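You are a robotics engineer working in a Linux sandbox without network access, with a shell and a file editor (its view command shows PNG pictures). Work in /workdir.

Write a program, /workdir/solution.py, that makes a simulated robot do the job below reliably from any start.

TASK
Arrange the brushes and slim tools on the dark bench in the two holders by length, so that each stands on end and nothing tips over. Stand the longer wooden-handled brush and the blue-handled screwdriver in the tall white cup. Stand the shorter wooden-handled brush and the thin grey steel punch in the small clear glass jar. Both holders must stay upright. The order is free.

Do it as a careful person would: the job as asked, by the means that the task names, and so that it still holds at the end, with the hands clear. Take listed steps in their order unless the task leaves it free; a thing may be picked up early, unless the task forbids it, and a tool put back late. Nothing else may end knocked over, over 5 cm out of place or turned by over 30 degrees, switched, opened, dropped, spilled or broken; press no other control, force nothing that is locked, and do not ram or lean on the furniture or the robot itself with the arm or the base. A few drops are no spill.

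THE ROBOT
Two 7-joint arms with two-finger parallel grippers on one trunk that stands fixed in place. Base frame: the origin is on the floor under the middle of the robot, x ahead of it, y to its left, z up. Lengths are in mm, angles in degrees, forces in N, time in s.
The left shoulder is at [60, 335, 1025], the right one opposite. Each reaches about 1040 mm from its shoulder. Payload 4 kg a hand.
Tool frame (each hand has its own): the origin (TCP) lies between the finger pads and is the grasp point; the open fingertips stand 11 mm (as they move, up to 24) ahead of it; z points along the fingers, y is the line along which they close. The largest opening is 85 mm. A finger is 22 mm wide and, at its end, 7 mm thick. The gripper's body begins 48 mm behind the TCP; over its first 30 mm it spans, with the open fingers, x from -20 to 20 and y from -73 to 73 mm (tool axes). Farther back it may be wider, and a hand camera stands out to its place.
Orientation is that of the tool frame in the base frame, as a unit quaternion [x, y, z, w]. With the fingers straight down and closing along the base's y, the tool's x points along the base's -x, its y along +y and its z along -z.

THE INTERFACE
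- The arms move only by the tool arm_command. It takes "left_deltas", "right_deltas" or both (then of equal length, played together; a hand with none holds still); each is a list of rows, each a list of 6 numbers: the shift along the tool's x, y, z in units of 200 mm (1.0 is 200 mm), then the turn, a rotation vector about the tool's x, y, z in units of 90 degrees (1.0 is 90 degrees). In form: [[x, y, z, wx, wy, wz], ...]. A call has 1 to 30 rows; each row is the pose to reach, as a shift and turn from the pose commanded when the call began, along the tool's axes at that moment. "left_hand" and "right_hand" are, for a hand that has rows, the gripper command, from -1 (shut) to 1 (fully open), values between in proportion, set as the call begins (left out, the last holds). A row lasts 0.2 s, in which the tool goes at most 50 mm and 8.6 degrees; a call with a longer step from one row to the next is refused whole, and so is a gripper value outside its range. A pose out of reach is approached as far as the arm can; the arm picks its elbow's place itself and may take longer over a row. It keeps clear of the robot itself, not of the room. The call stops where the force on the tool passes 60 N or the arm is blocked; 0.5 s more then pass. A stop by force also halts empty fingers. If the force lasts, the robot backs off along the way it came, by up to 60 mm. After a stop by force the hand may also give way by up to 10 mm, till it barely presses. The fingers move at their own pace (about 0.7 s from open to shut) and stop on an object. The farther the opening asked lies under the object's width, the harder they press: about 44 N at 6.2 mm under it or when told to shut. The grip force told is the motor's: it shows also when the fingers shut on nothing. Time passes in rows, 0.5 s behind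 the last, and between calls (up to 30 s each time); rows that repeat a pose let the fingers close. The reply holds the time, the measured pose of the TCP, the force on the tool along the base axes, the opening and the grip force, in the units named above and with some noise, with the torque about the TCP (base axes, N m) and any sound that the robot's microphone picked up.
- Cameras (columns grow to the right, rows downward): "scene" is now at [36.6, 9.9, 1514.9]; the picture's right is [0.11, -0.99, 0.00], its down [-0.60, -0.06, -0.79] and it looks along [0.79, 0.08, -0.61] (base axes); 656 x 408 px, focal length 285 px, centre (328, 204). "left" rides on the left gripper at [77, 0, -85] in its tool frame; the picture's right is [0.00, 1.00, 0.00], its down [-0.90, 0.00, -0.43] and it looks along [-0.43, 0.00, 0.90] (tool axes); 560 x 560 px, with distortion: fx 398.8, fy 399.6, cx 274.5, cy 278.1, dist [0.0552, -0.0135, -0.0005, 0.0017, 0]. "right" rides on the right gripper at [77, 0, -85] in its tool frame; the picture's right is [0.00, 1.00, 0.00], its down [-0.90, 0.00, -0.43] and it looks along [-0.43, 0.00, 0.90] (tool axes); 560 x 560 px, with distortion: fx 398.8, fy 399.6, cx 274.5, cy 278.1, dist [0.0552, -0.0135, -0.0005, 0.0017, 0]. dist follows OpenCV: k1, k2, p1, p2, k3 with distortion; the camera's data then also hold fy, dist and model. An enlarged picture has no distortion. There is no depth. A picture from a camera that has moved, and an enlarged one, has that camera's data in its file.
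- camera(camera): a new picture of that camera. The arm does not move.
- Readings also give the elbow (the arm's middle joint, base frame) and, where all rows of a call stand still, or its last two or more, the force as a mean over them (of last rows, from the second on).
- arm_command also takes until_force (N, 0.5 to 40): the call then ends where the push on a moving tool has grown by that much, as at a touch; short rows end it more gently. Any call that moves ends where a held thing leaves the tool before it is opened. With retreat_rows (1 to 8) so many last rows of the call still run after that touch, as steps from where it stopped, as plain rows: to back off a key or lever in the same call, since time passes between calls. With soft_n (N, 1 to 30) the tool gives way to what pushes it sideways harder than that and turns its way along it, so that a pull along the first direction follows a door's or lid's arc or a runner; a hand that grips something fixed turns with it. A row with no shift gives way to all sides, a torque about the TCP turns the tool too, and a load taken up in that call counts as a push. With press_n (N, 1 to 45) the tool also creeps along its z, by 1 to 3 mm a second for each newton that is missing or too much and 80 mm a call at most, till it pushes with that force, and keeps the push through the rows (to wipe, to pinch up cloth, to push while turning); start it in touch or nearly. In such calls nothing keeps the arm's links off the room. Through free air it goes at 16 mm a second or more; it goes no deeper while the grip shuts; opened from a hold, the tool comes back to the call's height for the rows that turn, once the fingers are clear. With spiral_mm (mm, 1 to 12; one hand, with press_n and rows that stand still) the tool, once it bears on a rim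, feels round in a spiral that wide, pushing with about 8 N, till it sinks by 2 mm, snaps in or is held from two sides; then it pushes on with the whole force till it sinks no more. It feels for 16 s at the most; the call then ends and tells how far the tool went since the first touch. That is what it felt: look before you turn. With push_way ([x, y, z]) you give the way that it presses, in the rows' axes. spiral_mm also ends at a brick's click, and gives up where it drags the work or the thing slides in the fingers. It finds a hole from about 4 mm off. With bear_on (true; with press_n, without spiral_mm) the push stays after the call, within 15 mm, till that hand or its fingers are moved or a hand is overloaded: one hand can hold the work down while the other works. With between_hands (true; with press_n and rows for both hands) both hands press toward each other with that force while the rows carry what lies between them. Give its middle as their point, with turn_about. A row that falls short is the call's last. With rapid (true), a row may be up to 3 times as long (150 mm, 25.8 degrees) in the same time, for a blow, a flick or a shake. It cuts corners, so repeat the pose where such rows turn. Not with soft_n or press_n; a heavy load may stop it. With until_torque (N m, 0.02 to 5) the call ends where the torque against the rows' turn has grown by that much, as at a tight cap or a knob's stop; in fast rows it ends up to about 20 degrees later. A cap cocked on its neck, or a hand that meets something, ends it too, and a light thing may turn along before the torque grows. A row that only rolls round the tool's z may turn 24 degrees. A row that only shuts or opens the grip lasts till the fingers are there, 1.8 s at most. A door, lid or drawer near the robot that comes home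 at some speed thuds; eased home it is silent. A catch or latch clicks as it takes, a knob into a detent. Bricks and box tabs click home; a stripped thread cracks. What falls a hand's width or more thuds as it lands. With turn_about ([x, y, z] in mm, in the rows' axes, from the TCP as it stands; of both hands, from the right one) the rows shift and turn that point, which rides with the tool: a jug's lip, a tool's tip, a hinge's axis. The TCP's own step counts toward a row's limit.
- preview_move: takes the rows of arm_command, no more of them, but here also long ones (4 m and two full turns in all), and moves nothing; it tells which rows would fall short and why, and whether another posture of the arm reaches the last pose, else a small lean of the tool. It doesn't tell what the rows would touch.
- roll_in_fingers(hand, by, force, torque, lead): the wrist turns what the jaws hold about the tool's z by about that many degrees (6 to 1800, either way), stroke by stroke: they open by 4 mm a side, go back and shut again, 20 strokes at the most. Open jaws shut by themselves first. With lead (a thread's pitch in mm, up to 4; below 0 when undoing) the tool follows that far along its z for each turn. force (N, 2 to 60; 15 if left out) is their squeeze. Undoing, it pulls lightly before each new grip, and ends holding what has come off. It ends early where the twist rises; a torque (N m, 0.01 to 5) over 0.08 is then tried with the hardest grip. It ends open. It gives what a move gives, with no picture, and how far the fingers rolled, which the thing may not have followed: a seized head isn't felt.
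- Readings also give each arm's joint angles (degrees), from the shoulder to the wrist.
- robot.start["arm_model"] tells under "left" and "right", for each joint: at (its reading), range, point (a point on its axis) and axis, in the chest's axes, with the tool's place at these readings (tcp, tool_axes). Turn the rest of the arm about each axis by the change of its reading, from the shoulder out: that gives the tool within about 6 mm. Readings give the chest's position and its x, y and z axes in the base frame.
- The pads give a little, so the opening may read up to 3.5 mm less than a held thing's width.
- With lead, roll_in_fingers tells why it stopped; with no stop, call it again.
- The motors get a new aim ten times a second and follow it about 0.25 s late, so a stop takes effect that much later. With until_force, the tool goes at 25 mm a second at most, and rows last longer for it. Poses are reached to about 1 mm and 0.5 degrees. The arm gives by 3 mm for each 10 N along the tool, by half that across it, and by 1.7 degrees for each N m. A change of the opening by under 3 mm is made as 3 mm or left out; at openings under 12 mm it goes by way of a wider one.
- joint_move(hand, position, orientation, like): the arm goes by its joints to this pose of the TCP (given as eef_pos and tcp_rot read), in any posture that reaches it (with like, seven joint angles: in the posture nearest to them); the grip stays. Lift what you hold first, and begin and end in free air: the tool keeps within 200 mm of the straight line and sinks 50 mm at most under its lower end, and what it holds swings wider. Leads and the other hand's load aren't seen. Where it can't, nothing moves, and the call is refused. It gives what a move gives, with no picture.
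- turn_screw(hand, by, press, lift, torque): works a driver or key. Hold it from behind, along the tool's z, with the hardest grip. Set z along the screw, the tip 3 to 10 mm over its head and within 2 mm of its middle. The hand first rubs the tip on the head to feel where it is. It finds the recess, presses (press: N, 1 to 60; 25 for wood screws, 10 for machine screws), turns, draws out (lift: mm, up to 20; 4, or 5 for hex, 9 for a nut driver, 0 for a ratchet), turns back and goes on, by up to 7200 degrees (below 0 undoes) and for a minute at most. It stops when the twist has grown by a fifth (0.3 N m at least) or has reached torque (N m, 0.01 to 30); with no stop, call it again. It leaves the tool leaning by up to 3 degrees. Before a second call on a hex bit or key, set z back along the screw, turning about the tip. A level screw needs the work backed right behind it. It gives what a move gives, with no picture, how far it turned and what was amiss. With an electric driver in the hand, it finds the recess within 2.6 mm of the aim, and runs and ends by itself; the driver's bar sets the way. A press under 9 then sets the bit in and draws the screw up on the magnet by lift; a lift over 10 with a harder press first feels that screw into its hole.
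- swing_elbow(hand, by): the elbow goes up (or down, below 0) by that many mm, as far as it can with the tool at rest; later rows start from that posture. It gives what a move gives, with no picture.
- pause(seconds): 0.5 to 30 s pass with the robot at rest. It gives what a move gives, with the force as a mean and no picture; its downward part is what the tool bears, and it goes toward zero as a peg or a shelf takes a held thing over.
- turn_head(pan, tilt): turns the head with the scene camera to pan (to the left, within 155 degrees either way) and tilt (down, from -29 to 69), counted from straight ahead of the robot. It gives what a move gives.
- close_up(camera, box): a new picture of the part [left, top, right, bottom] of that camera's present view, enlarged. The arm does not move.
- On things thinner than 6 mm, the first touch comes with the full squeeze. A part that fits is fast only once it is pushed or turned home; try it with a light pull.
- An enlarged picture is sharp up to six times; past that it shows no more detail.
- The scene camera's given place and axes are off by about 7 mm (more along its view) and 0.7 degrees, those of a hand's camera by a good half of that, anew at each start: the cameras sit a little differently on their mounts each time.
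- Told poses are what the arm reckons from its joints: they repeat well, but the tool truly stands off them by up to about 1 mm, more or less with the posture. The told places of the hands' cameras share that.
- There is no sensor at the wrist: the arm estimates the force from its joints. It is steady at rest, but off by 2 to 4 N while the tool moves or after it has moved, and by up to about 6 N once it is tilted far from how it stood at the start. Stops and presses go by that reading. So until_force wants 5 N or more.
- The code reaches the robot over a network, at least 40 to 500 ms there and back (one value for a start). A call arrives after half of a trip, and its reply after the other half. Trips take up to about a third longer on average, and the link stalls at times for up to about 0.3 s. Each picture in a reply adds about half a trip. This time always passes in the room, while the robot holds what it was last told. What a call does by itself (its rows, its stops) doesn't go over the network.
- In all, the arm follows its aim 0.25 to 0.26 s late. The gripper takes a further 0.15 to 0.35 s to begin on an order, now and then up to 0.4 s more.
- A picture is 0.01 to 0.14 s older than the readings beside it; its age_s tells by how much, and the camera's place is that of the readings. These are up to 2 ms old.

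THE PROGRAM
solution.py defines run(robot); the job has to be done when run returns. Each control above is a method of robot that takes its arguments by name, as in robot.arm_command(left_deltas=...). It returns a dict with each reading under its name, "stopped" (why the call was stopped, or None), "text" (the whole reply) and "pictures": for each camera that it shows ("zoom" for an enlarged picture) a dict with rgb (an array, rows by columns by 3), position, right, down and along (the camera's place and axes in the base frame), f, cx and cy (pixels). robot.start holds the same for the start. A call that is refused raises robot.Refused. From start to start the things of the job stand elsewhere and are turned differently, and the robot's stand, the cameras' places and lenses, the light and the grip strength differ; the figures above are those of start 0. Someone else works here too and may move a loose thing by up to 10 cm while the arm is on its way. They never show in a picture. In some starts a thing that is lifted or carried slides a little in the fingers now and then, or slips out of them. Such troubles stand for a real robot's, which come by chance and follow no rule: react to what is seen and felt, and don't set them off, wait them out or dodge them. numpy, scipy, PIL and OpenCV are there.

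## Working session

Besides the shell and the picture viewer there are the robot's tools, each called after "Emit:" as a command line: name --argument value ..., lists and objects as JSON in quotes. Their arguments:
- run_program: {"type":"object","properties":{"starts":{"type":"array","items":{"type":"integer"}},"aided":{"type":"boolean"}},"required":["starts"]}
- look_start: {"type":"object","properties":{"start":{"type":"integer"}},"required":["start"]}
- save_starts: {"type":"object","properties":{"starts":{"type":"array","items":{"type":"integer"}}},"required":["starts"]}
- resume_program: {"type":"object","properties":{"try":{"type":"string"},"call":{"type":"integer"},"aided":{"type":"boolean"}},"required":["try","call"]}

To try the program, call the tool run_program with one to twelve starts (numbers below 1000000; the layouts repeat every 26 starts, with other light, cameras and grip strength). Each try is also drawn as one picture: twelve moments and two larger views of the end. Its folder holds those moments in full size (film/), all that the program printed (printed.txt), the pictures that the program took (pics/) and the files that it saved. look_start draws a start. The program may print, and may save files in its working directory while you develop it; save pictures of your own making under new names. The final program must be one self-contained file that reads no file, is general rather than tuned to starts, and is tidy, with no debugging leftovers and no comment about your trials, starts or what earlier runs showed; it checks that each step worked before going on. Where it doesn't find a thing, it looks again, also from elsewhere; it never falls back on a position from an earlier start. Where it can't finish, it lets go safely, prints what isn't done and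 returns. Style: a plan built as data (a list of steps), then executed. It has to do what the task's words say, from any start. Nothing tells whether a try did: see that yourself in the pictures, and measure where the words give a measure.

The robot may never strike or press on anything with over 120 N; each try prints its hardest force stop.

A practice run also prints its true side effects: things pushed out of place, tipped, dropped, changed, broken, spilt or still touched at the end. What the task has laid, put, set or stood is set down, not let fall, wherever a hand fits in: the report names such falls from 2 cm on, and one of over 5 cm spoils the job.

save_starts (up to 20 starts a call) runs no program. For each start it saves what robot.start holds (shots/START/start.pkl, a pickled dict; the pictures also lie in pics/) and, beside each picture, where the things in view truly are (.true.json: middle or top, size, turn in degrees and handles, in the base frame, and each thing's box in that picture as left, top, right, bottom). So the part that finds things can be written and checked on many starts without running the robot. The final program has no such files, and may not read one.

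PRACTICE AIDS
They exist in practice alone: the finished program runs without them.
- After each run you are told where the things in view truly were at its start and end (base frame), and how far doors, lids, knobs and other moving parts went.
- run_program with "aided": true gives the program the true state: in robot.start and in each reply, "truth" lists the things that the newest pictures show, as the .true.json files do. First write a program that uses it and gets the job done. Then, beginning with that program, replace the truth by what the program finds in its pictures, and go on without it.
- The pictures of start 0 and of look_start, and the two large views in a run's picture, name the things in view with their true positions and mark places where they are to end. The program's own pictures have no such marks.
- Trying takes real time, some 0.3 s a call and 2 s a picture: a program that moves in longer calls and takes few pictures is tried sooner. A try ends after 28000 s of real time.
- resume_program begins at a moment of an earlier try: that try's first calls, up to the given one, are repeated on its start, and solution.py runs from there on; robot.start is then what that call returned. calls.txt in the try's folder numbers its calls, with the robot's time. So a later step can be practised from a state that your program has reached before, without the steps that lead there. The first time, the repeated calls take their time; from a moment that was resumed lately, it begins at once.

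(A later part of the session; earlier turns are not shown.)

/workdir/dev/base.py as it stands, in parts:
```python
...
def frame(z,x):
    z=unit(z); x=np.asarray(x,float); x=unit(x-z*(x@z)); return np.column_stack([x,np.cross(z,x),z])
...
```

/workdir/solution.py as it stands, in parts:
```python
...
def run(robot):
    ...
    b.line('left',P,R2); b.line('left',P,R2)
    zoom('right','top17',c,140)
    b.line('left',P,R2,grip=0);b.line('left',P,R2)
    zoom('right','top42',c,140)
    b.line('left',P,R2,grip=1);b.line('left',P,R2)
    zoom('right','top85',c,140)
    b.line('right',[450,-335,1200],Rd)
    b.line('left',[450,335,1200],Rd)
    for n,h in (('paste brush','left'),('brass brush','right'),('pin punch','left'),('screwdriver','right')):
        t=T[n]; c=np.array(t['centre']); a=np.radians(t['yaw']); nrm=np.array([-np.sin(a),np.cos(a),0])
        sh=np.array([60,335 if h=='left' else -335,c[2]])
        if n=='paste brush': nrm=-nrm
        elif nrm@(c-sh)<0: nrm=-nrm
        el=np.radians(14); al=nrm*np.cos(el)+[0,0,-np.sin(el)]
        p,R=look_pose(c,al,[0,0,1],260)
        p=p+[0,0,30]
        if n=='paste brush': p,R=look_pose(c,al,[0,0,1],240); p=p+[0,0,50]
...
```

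View /workdir/v/a.png

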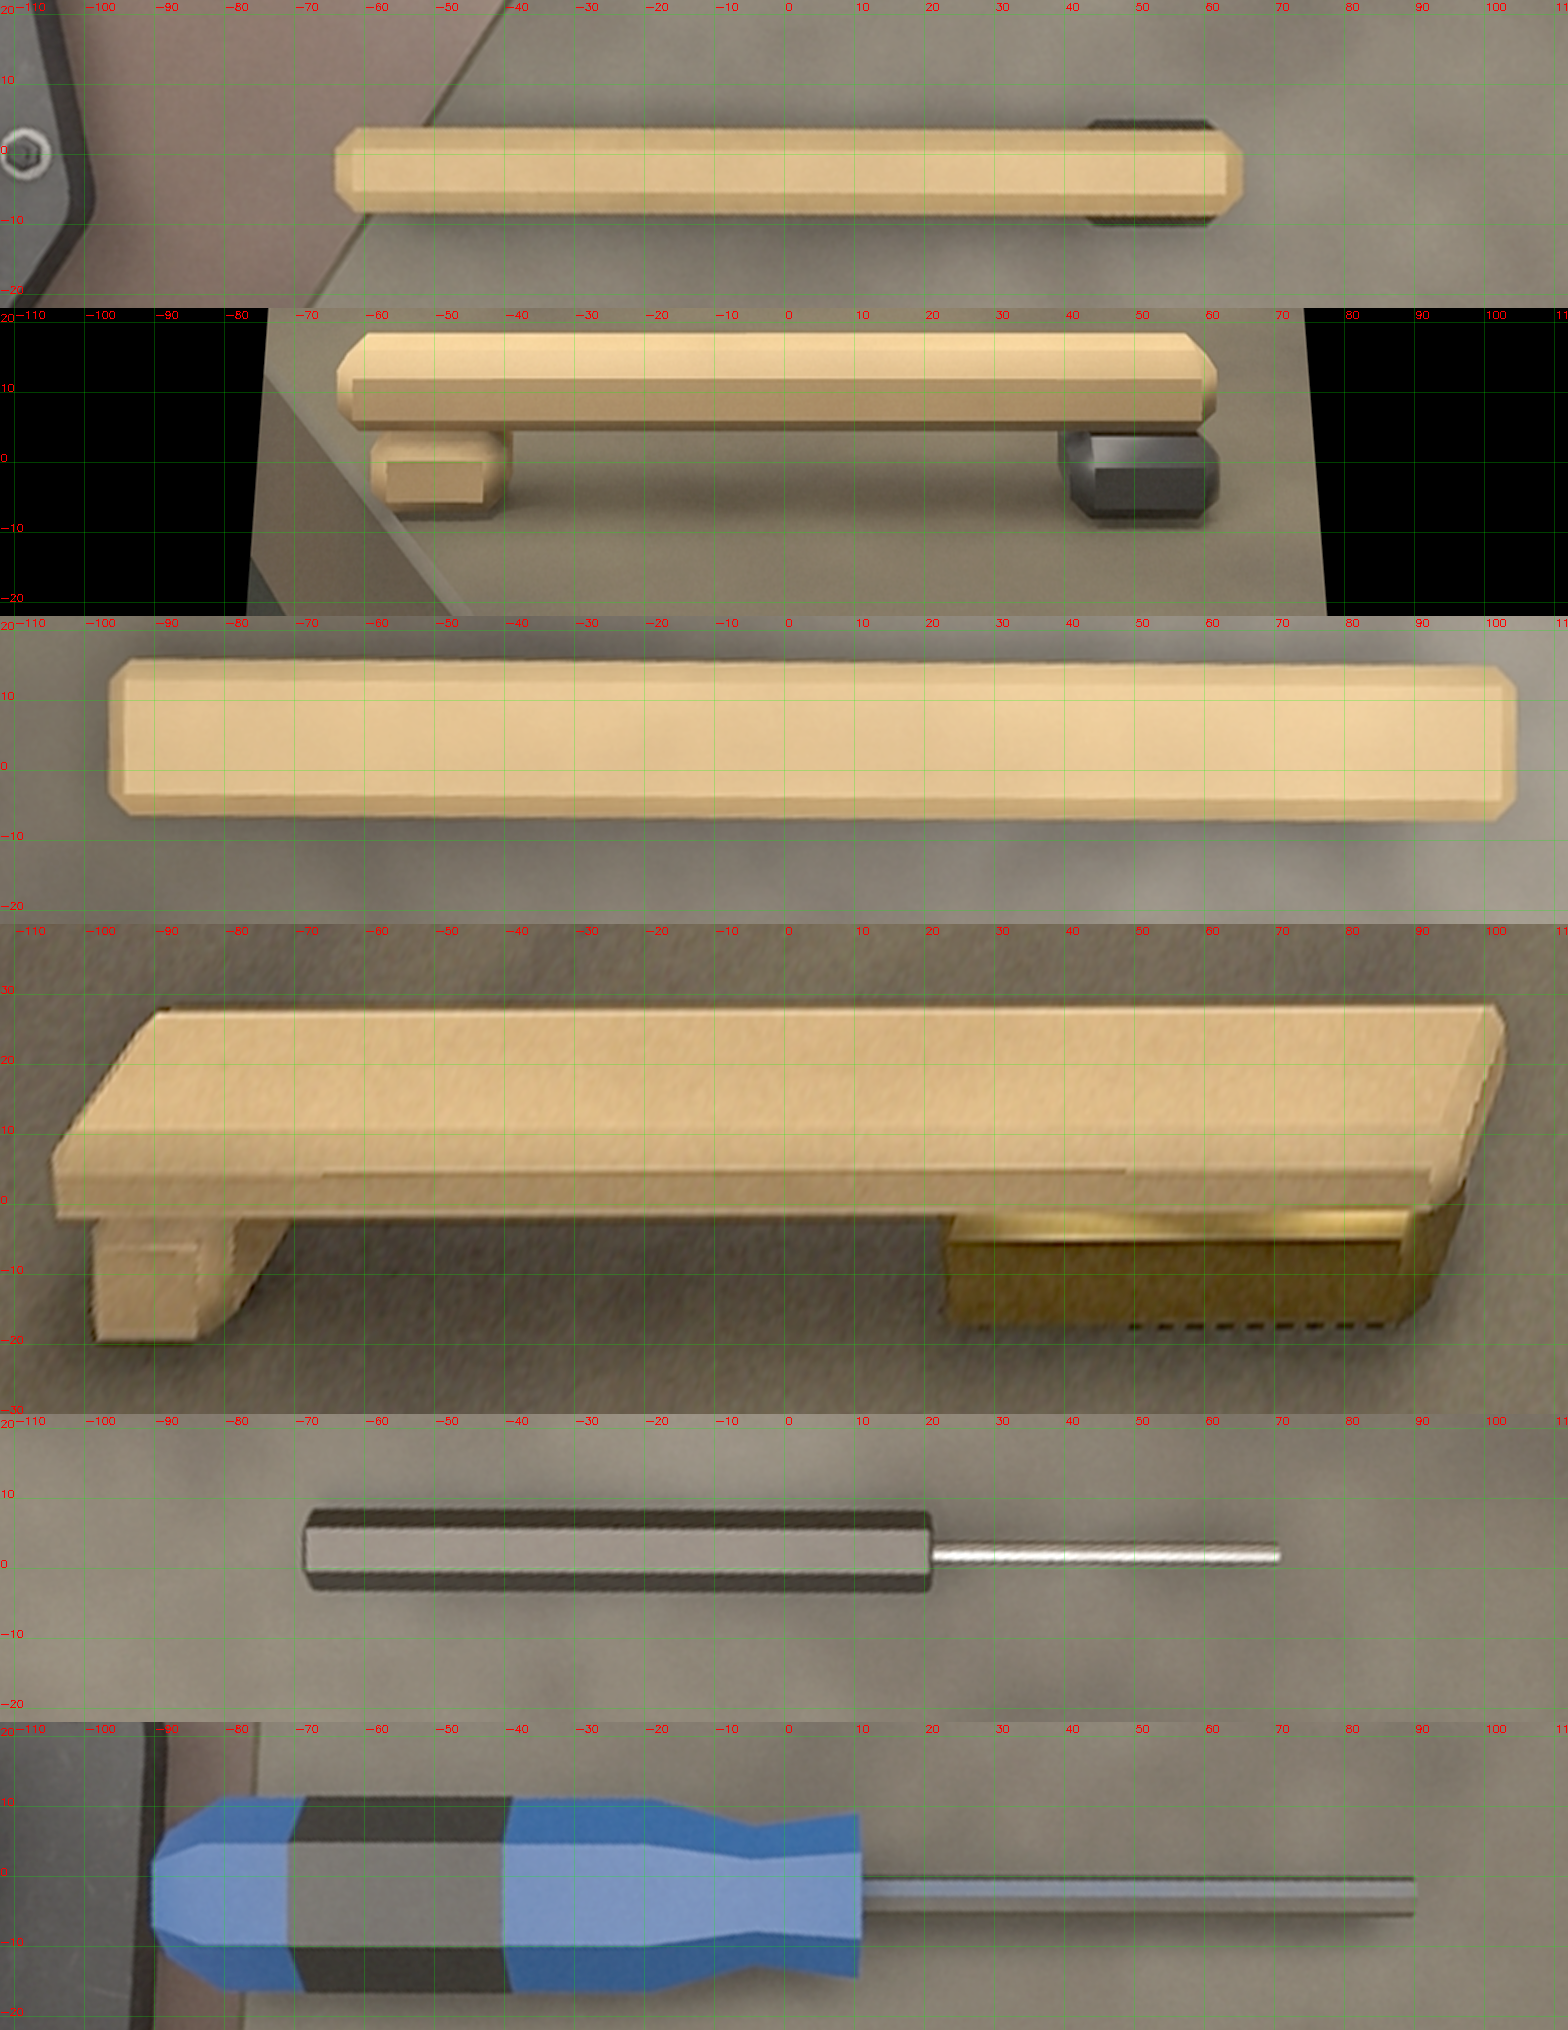

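```bash
cd /workdir
cat > dev/p1_shapes.py <<'EOF'
"""Stand two brushes, a screwdriver and a punch on end in a cup and a jar.

Each thing is gripped near one end with the fingers tilted toward its other end (its foot), turned
upright, lowered into its holder until it touches the floor, leant against the rim and let go.
Lengths are in mm, angles in degrees, poses are 4 x 4 matrices in the base frame.
"""
import itertools
from dataclasses import dataclass, field

import cv2
import numpy as np
from scipy import ndimage
from scipy.spatial.transform import Rotation

BENCH = 860.0
UP = np.array([0.0, 0.0, 1.0])


class Trouble(Exception):
    """A step did not work."""


# ---------------------------------------------------------------- poses

def unit(v):
    v = np.asarray(v, float)
    return v / np.maximum(np.linalg.norm(v, axis=-1, keepdims=True), 1e-9)


def heading(degrees):
    a = np.radians(degrees)
    return np.stack([np.cos(a), np.sin(a), np.zeros_like(a)], -1)


def bearing(v):
    return np.degrees(np.arctan2(v[..., 1], v[..., 0]))


def pose(rotation=None, position=(0, 0, 0)):
    rotation = np.eye(3) if rotation is None else rotation
    position = np.asarray(position, float)
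    T = np.zeros(np.broadcast_shapes(rotation.shape[:-2], position.shape[:-1]) + (4, 4))
    T[..., :3, :3], T[..., :3, 3], T[..., 3, 3] = rotation, position, 1.0
    return T


def turn(axis, degrees):
    """Rotation matrices about an axis."""
    vector = unit(axis) * np.radians(np.asarray(degrees, float))[..., None]
    return Rotation.from_rotvec(vector.reshape(-1, 3)).as_matrix().reshape(vector.shape + (3,))


def axes(z, x):
    """The rotation whose z is the given one and whose x is nearest to the given one."""
    z = unit(z)
    x = unit(x - z * np.sum(z * x, -1, keepdims=True))
    return np.stack([x, np.cross(z, x), np.broadcast_to(z, x.shape)], -1)


def shifted(T, by):
    return pose(T[..., :3, :3], T[..., :3, 3] + by)


def apply(T, points):
    return points @ np.swapaxes(T[..., :3, :3], -1, -2) + T[..., None, :3, 3]


def gap(A, B):
    """Shift and rotation vector from pose A to pose B, along A's axes."""
    D = np.linalg.inv(A) @ B
    return D[:3, 3], Rotation.from_matrix(D[:3, :3]).as_rotvec(degrees=True)


def between(A, B, count):
    shift, spin = gap(A, B)
    share = np.linspace(0, 1, count)[:, None]
    return A @ pose(Rotation.from_rotvec(share * spin, degrees=True).as_matrix(), share * shift)


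# ---------------------------------------------------------------- the things

@dataclass
class Part:
    """A convex piece of a thing that is stretched along the thing's x."""
    colour: str
    corners: np.ndarray

    def __post_init__(self):
        self.low, self.high = self.corners.min(0), self.corners.max(0)


def block(colour, x0, x1, half_width, z0, z1, chamfer=3.0):
    low, high = np.array([x0, -half_width, z0]), np.array([x1, half_width, z1])
    signs = np.array(list(itertools.product((-1, 1), repeat=3)))
    halves = (high - low) / 2 - chamfer * (1 - np.eye(3))
    return Part(colour, (low + high) / 2 + (halves[:, None] * signs).reshape(-1, 3))


def shank(colour, sides, *stations):
    a = np.arange(sides) * 2 * np.pi / sides
    return Part(colour, np.array([(x, r * np.cos(t), r * np.sin(t)) for x, r in stations for t in a]))


@dataclass
class Rod:
    """A slim thing; its frame lies in its middle, with x toward the bristles or the tip."""
    name: str
    parts: list
    feet: tuple          # the ends (signs along x) on which it may stand
    grip_at: float       # distance of the grip from the other end
    rolls: tuple = (0,)  # the turns about x in which it can lie

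    def __post_init__(self):
        self.corners = np.vstack([p.corners for p in self.parts])
        self.length = np.ptp(self.corners[:, 0])
        skin, capsules = [self.corners], []
        for p in self.parts:
            middle, half = (p.low + p.high) / 2, (p.high - p.low) / 2
            rim = p.corners[np.abs(p.corners[:, 0] - middle[0]) < half[0] + 1e-6]
            ring = cv2.convexHull(rim[:, 1:].astype(np.float32))[:, 0]
            for x in np.arange(p.low[0] + 4, p.high[0] - 3, 6.0):
                skin.append(np.column_stack([np.full(len(ring), x), ring]))
            radius = half[2] + 0.7
            along, across = max(half[0] - radius / 2, 0), max(half[1] - half[2], 0)
            for y in {-across, across}:
                capsules.append((middle + [-along, y, 0], middle + [along, y, 0], radius))
        self.skin = np.vstack(skin)
        self.capsules = np.array([c[:2] for c in capsules])
        self.capsule_radii = np.array([c[2] for c in capsules])
        beads = [(a + (b - a) * s, r) for a, b, r in capsules
                 for s in np.linspace(0, 1, 2 + int(np.linalg.norm(b - a) / 12))]
        self.beads = np.array([[*centre, r] for centre, r in beads])

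    def lying(self, x, y, yaw, roll=0):
        R = turn(UP, yaw) @ turn([1, 0, 0], roll)
        return pose(R, [x, y, BENCH - (self.corners @ R[2]).min()])


@dataclass
class Holder:
    name: str
    radius: float
    wall: float
    height: float
    floor: float

    def __post_init__(self):
        self.top, self.bore = BENCH + self.height, self.radius - self.wall


SHORT_BRUSH = Rod("short brush", [block("wood", -65, 65, 6, 0, 12), block("dark", 43, 65, 8, -12, 0),
                                  block("wood", -61, -41, 6, -12, 0)], (1, -1), 17, (0, 90, 180, 270))
LONG_BRUSH = Rod("long brush", [block("wood", -100, 100, 11, 1, 15), block("brass", 28, 98, 9, -15, 1),
                                block("wood", -95, -75, 11, -15, 1)], (1, -1), 24, (0, 90, 180, 270))
PUNCH = Rod("punch", [shank("dark", 6, (-70, 5), (-68, 6), (20, 6)), shank("steel", 6, (20, 1.5), (70, 1.5))],
            (1,), 28)
SCREWDRIVER = Rod("screwdriver", [shank("blue", 6, (-90, 7), (-88, 10), (-80, 14), (-70, 14)),
                                  shank("dark", 6, (-70, 14), (-40, 14)),
                                  shank("blue", 6, (-40, 14), (-20, 14), (-5, 10)),
                                  shank("blue", 6, (-5, 10), (10, 12)),
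                                  shank("steel", 6, (10, 3), (90, 3))], (1,), 21)
CUP = Holder("cup", 44.5, 3.0, 150.0, 7.0)
JAR = Holder("jar", 27.0, 2.0, 90.0, 7.0)
RODS = {r.name: r for r in (SHORT_BRUSH, LONG_BRUSH, PUNCH, SCREWDRIVER)}
HOLDERS = {h.name: h for h in (CUP, JAR)}
EOF
cat > dev/p2_arm.py <<'EOF'


# ---------------------------------------------------------------- the arms

HANDS = ("left", "right")
SHOULDER = {"left": np.array([60.0, 335.0, 1025.0]), "right": np.array([60.0, -335.0, 1025.0])}
SIGNS = {"left": np.array([-1, 1, 1, 1, 1, 1, 1]), "right": np.array([1, 1, -1, 1, -1, 1, -1])}
LINKS = (420.8, 314.4, 309.5)
JOINT_LOW = np.array([-168, -118, -168, 16, -168, -110, -168])
JOINT_HIGH = np.array([168, 118, 168, 139, 168, 110, 168])
SWIVELS = np.radians(np.arange(-50, 51, 10))
FLANGE = np.diag([-1.0, -1.0, 1.0])
FULL_OPENING = 85.0
PAD_HALF_WIDTH = 11.0


def forward(hand, joints):
    """Tool pose, elbow and wrist for joint angles."""
    q = joints * SIGNS[hand]
    R, point, points = np.eye(3), SHOULDER[hand], []
    for i in range(7):
        R = R @ turn((0, 1, 0) if i % 2 else UP, q[..., i])
        if i % 2:
            point = point + LINKS[i // 2] * R[..., 2]
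            points.append(point)
    return pose(R @ FLANGE, point), points[0], points[1]


def wrapped(degrees):
    return (degrees + 180) % 360 - 180


def zyz(R):
    """Both sets of z-y-z angles of rotations."""
    tilt = np.arccos(np.clip(R[..., 2, 2], -1, 1))
    first = np.degrees(np.stack([np.arctan2(R[..., 1, 2], R[..., 0, 2]), tilt,
                                 np.arctan2(R[..., 2, 1], -R[..., 2, 0])], -1))
    return first, wrapped(first * [1, -1, 1] + [180, 0, 180])


def postures(hand, T):
    """Joint angles for tool poses, by swivel and wrist flip, with their strain (inf: no posture), elbows, wrists."""
    R = T[..., None, :3, :3]
    wrist = T[..., None, :3, 3] - LINKS[2] * R[..., 2]
    span = np.linalg.norm(wrist - SHOULDER[hand], axis=-1, keepdims=True)
    line = (wrist - SHOULDER[hand]) / span
    rise = unit(UP - line * line[..., 2:])
    ahead = (span ** 2 + LINKS[0] ** 2 - LINKS[1] ** 2) / (2 * span)
    out = np.sqrt(np.maximum(LINKS[0] ** 2 - ahead ** 2, 1.0))
    elbow = SHOULDER[hand] + ahead * line + out * (np.cos(SWIVELS)[:, None] * rise
                                                   + np.sin(SWIVELS)[:, None] * np.cross(line, rise))
    upper, fore = unit(elbow - SHOULDER[hand]), unit(wrist - elbow)
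    hinge = unit(np.cross(upper, fore))
    bend = np.degrees(np.arccos(np.clip(np.sum(upper * fore, -1, keepdims=True), -1, 1)))
    one, other = zyz(np.stack([np.cross(hinge, upper), hinge, upper], -1))
    shoulder = np.where(np.abs(one[..., 2:]) <= 90, one, other)
    flips = zyz(np.stack([np.cross(hinge, fore), hinge, fore], -2) @ R @ FLANGE)
    q = np.concatenate([np.concatenate([shoulder, bend, flip], -1) for flip in flips], -2) * SIGNS[hand]
    room = np.minimum(q - JOINT_LOW, JOINT_HIGH - q)
    strain = (np.sum(np.maximum(1 - room / 25, 0) ** 2, -1) + 2 * np.maximum(1 - np.abs(q[..., 5]) / 25, 0)
              + np.tile(SWIVELS, 2) ** 2)
    elbow = np.concatenate([elbow, elbow], -2)
    return q, np.where(room.min(-1) >= 0, strain, np.inf), elbow, np.broadcast_to(wrist, elbow.shape)


def fingertip(opening):
    """How far the fingertips stand ahead of the TCP."""
    return np.sqrt(57.2 ** 2 - (opening / 2 - 6) ** 2) - 33


def finger_beads(opening):
    """Balls (x, y, z, radius) in the tool frame that cover the fingers."""
    tip, y = fingertip(opening), opening / 2
    pad = [(x, y + 3.5, tip - back, 4.5) for x in (-7, 0, 7) for back in (4, 11, 19, 27, 35)]
    backing = [(0, y + 7, tip - back, 7.5) for back in (13, 23, 33)]
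    beads = np.array(pad + backing)
    return np.vstack([beads, beads * [1, -1, 1, 1]])


def body_beads(opening):
    """Balls in the tool frame that cover the rest of the hand, its cameras and the wrist."""
    share = np.linspace(0, 1, 4)[:, None]
    tip, y = fingertip(opening), opening / 2
    outer = (1 - share) * [0, y + 22, tip - 52, 14] + share * [0, 54 + y / 6, -72 - y / 2.5, 14]
    inner = (1 - share) * [0, y + 6, tip - 48, 16] + share * [0, 14, -84, 21]
    side = np.vstack([outer, inner, [(0, 24, -90, 22), (58, 30, -155, 22)]])
    middle = [(0, 0, -68, 20), (80, 0, -101, 22), (55, 0, -116, 10), (58, 0, -155, 22)]
    barrel = [(0, 0, z, 43) for z in range(-128, -250, -28)] + [(0, 0, -275, 52), (0, 0, -310, 55)]
    return np.vstack([side, side * [1, -1, 1, 1], middle, barrel])


def link_beads(hand, elbow, wrist):
    share = np.linspace(0, 1, 6)[:, None]
    elbow, wrist = elbow[..., None, :], wrist[..., None, :]
    centres = np.concatenate([elbow + share * (wrist - elbow), elbow + 0.6 * share * (SHOULDER[hand] - elbow)], -2)
    return centres, np.full(12, 58.0)


def segment_distance(points, a, b):
    share = np.clip((points - a) @ (b - a) / max((b - a) @ (b - a), 1e-9), 0, 1)
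    return np.linalg.norm(points - a - share[..., None] * (b - a), axis=-1)


@dataclass
class Load:
    """What a hand holds: the thing, its pose in the tool frame and the end that is to go down."""
    rod: Rod
    grip: np.ndarray
    foot: int
    width: float

    def beads(self):
        return np.column_stack([apply(self.grip, self.rod.beads[:, :3]), self.rod.beads[:, 3]])


@dataclass
class World:
    """Where things are believed to be."""
    places: dict = field(default_factory=dict)   # name: pose (a holder's frame is the middle of its base)
    doubt: dict = field(default_factory=dict)    # name: how far the place may be off
    inside: dict = field(default_factory=dict)   # name of a rod: name of the holder it stands in
    clutter: list = field(default_factory=list)  # other low things, as (end, end, radius)

    def without(self, *names):
        places = {n: T for n, T in self.places.items() if n not in names}
        return World(places, self.doubt, self.inside, self.clutter)

    def clearance(self, centres, radii):
        """Least distance of sets of balls (last axis but one) to the things."""
        least = np.full(centres.shape[:-1], 1000.0)
        for name, T in self.places.items():
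            if name in HOLDERS:
                h = HOLDERS[name]
                across = np.linalg.norm(centres[..., :2] - T[:2, 3], axis=-1) - h.radius + h.wall / 2
                distance = np.hypot(across, np.maximum(centres[..., 2] - h.top + h.wall / 2, 0)) - h.wall / 2
            else:
                rod = RODS[name]
                distance = np.min([segment_distance(centres, *apply(T, ends)) - r
                                   for ends, r in zip(rod.capsules, rod.capsule_radii)], 0)
            least = np.minimum(least, distance - self.doubt.get(name, 0))
        for a, b, r in self.clutter:
            least = np.minimum(least, segment_distance(centres, a, b) - r)
        return (least - radii).min(-1)

    def room(self, centres, radii):
        """Least distance to the things, the bench top and the robot's trunk and head."""
        trunk = segment_distance(centres, np.array([-20.0, 0, 800]), np.array([-20.0, 0, 1520])) - 130
        fixed = (np.minimum(centres[..., 2] - BENCH, trunk) - radii).min(-1)
        return np.minimum(fixed, self.clearance(centres, radii))


def hand_beads(opening, load=None):
    if load:
        return np.vstack([finger_beads(load.width), body_beads(load.width), load.beads()])
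    return np.vstack([finger_beads(opening), body_beads(opening)])


def best_posture(hand, poses, world, near=None):
    """The easiest posture that serves a run of close poses: its cost and its joint angles at the first."""
    q, strain, elbow, wrist = postures(hand, np.asarray(poses))
    cost = strain.max(0)
    if not np.isfinite(cost).any():
        return np.inf, None
    if len(q) > 1:
        jump = np.abs(np.diff(q[..., 4:], axis=0)).max((0, 2))
        cost = np.where(jump < 40, cost + jump / 40, np.inf)
    cost = np.where(world.room(*link_beads(hand, elbow, wrist)).min(0) > 25, cost, np.inf)
    if near is not None:
        cost = cost + np.abs(q[0] - near) @ [1, 1, 0.5, 1, 1, 1, 0.5] / 250
    best = int(np.argmin(cost))
    return cost[best], q[0, best]


def arm_room(hand, joints, beads, world):
    T, elbow, wrist = forward(hand, joints)
    return np.minimum(world.room(apply(T, beads[:, :3]), beads[:, 3]), world.room(*link_beads(hand, elbow, wrist)))


def route(hand, start, goal, beads, world, margin=30.0):
    """Joint angles to pass through, with straight joint moves between them that keep clear of everything."""
    ends = np.array([start, goal])
    at_ends = np.minimum(arm_room(hand, ends, beads, world) - 3, margin)
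    end_points = forward(hand, ends)[0][:, :3, 3]

    def free(a, b):
        joints = np.linspace(a, b, 3 + int(np.abs(b - a).sum() / 3))
        away = np.linalg.norm(forward(hand, joints)[0][:, None, :3, 3] - end_points, axis=-1)
        needed = np.minimum(margin, (at_ends + 0.15 * away).min(-1))
        return bool(np.all(arm_room(hand, joints, beads, world) >= needed))

    def raised(joints, height):
        T = forward(hand, joints)[0]
        homeward = unit((SHOULDER[hand] - T[:3, 3]) * [1, 1, 0])
        for back in (0, 0.5, 1):
            q, strain = postures(hand, shifted(T, height * (UP + back * homeward)))[:2]
            change = np.where(np.isfinite(strain), np.abs(q - joints).sum(-1), np.inf)
            if change.min() < 60 + height / 2:
                return q[np.argmin(change)]
        return joints + np.array([0, -1, 0, 0, 0, 0, 0]) * height / 10 * np.cos(np.radians(joints[2]))

    if free(start, goal):
        return [goal]
    heights = (0, 40, 90, 150, 220, 300)
    firsts = {h: q for h in heights if free(start, q := raised(start, h) if h else start)}
    lasts = {h: q for h in heights if free(q := raised(goal, h) if h else goal, goal)}
    pairs = sorted(itertools.product(firsts, lasts), key=sum)
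    for a, b in pairs:
        if free(firsts[a], lasts[b]):
            return [firsts[a]] * (a > 0) + [lasts[b]] * (b > 0) + [goal]
    chance = np.random.default_rng(0)
    for _ in range(150 if pairs else 0):
        a, b = pairs[chance.integers(len(pairs))]
        via = firsts[a] + chance.random(7) * (lasts[b] - firsts[a]) + chance.normal(0, 15, 7)
        via = np.clip(via, JOINT_LOW, JOINT_HIGH)
        if free(firsts[a], via) and free(via, lasts[b]):
            return [firsts[a]] * (a > 0) + [via] + [lasts[b]] * (b > 0) + [goal]
    raise Trouble(f"no free way for the {hand} arm")
EOF
cat dev/p1_shapes.py dev/p2_arm.py > /tmp/m.py; cd /tmp; python3 - <<'EOF'
from m import *
import pickle,re,glob
data=[]
for s in range(13):
    d=pickle.load(open(f'/workdir/shots/{s}/start.pkl','rb'))
    for h in HANDS: data.append((h,d[h+'_joint angles'],d[h+'_eef_pos'],d[h+'_tcp_rot']))
t=open('/workdir/runs/004_start4/printed.txt').read()
for h in HANDS:
    for m in re.finditer(h+r'_eef_pos: (\[.*?\])\n'+h+r'_tcp_rot: (\[.*?\]).*?'+h+r'_joint angles: (\[.*?\])',t,re.S): data.append((h,eval(m[3]),eval(m[1]),eval(m[2])))
data+=[('left',[2.2, 40.0, 15.0, 46.7, -11.6, 68.8, 5.8],[775.5, 376.4, 1088.0],None),('left',[3.5, -7.5, -8.5, 117.4, -6.2, 27.9, 7.0],[494.1, 218.9, 1106.0],None)]
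for h,q,p,r in data[20:]:
    T,e,w=forward(h,np.array(q))
    Q,st,_,_=postures(h,T)
    print(h,q,np.round(T[:3,3]-p,1),r and np.round(gap(T,pose(Rotation.from_quat(r).as_matrix(),p))[1],1), np.abs(forward(h,Q)[0]-T).max().round(6))
EOF
```

```text
left [30.8, -1.5, 3.3, 79.5, 0.1, 101.9, 152.5] [0.3 6.4 0. ] [-0. -0.  0.] 0.0
right [32.5, 8.7, -4.1, 68.5, 0.6, 102.8, 143.5] [ 1.5 -5.7  0.3] [ 0.  -0.  -0.1] 0.0
left [24.1, 1.6, -6.1, 76.4, 0.1, 101.9, 149.9] [1.6 5.7 0.5] [-0.   0.1  0. ] 0.0
right [33.3, 8.1, -2.5, 69.3, 0.3, 102.7, 144.3] [ 0.8 -5.9 -0.2] [-0.  -0.1  0. ] 0.0
left [26.2, 4.1, -6.4, 73.7, 0.5, 102.2, 147.4] [1.5 5.9 0.2] [ 0.  -0.1  0. ] 0.0
right [34.7, 9.4, -2.1, 67.6, 0.4, 102.9, 143.2] [ 1.4 -6.   0.3] [ 0. -0. -0.] 0.0
right [-2.7, 11.6, -2.4, 65.0, 0.5, 103.3, 0.8] [ 0.3 -6.3 -0.1] [ 0.  0. -0.] 0.0
right [-2.5, 11.6, -1.8, 65.1, 0.1, 103.3, 0.7] [ 0.4 -6.3 -0.2] [ 0.1  0.1 -0.1] 0.0
left [2.2, 40.0, 15.0, 46.7, -11.6, 68.8, 5.8] [-2.4  5.7  3.1] None 0.0
left [3.5, -7.5, -8.5, 117.4, -6.2, 27.9, 7.0] [ 1.7  6.5 -0.3] None 0.0
```

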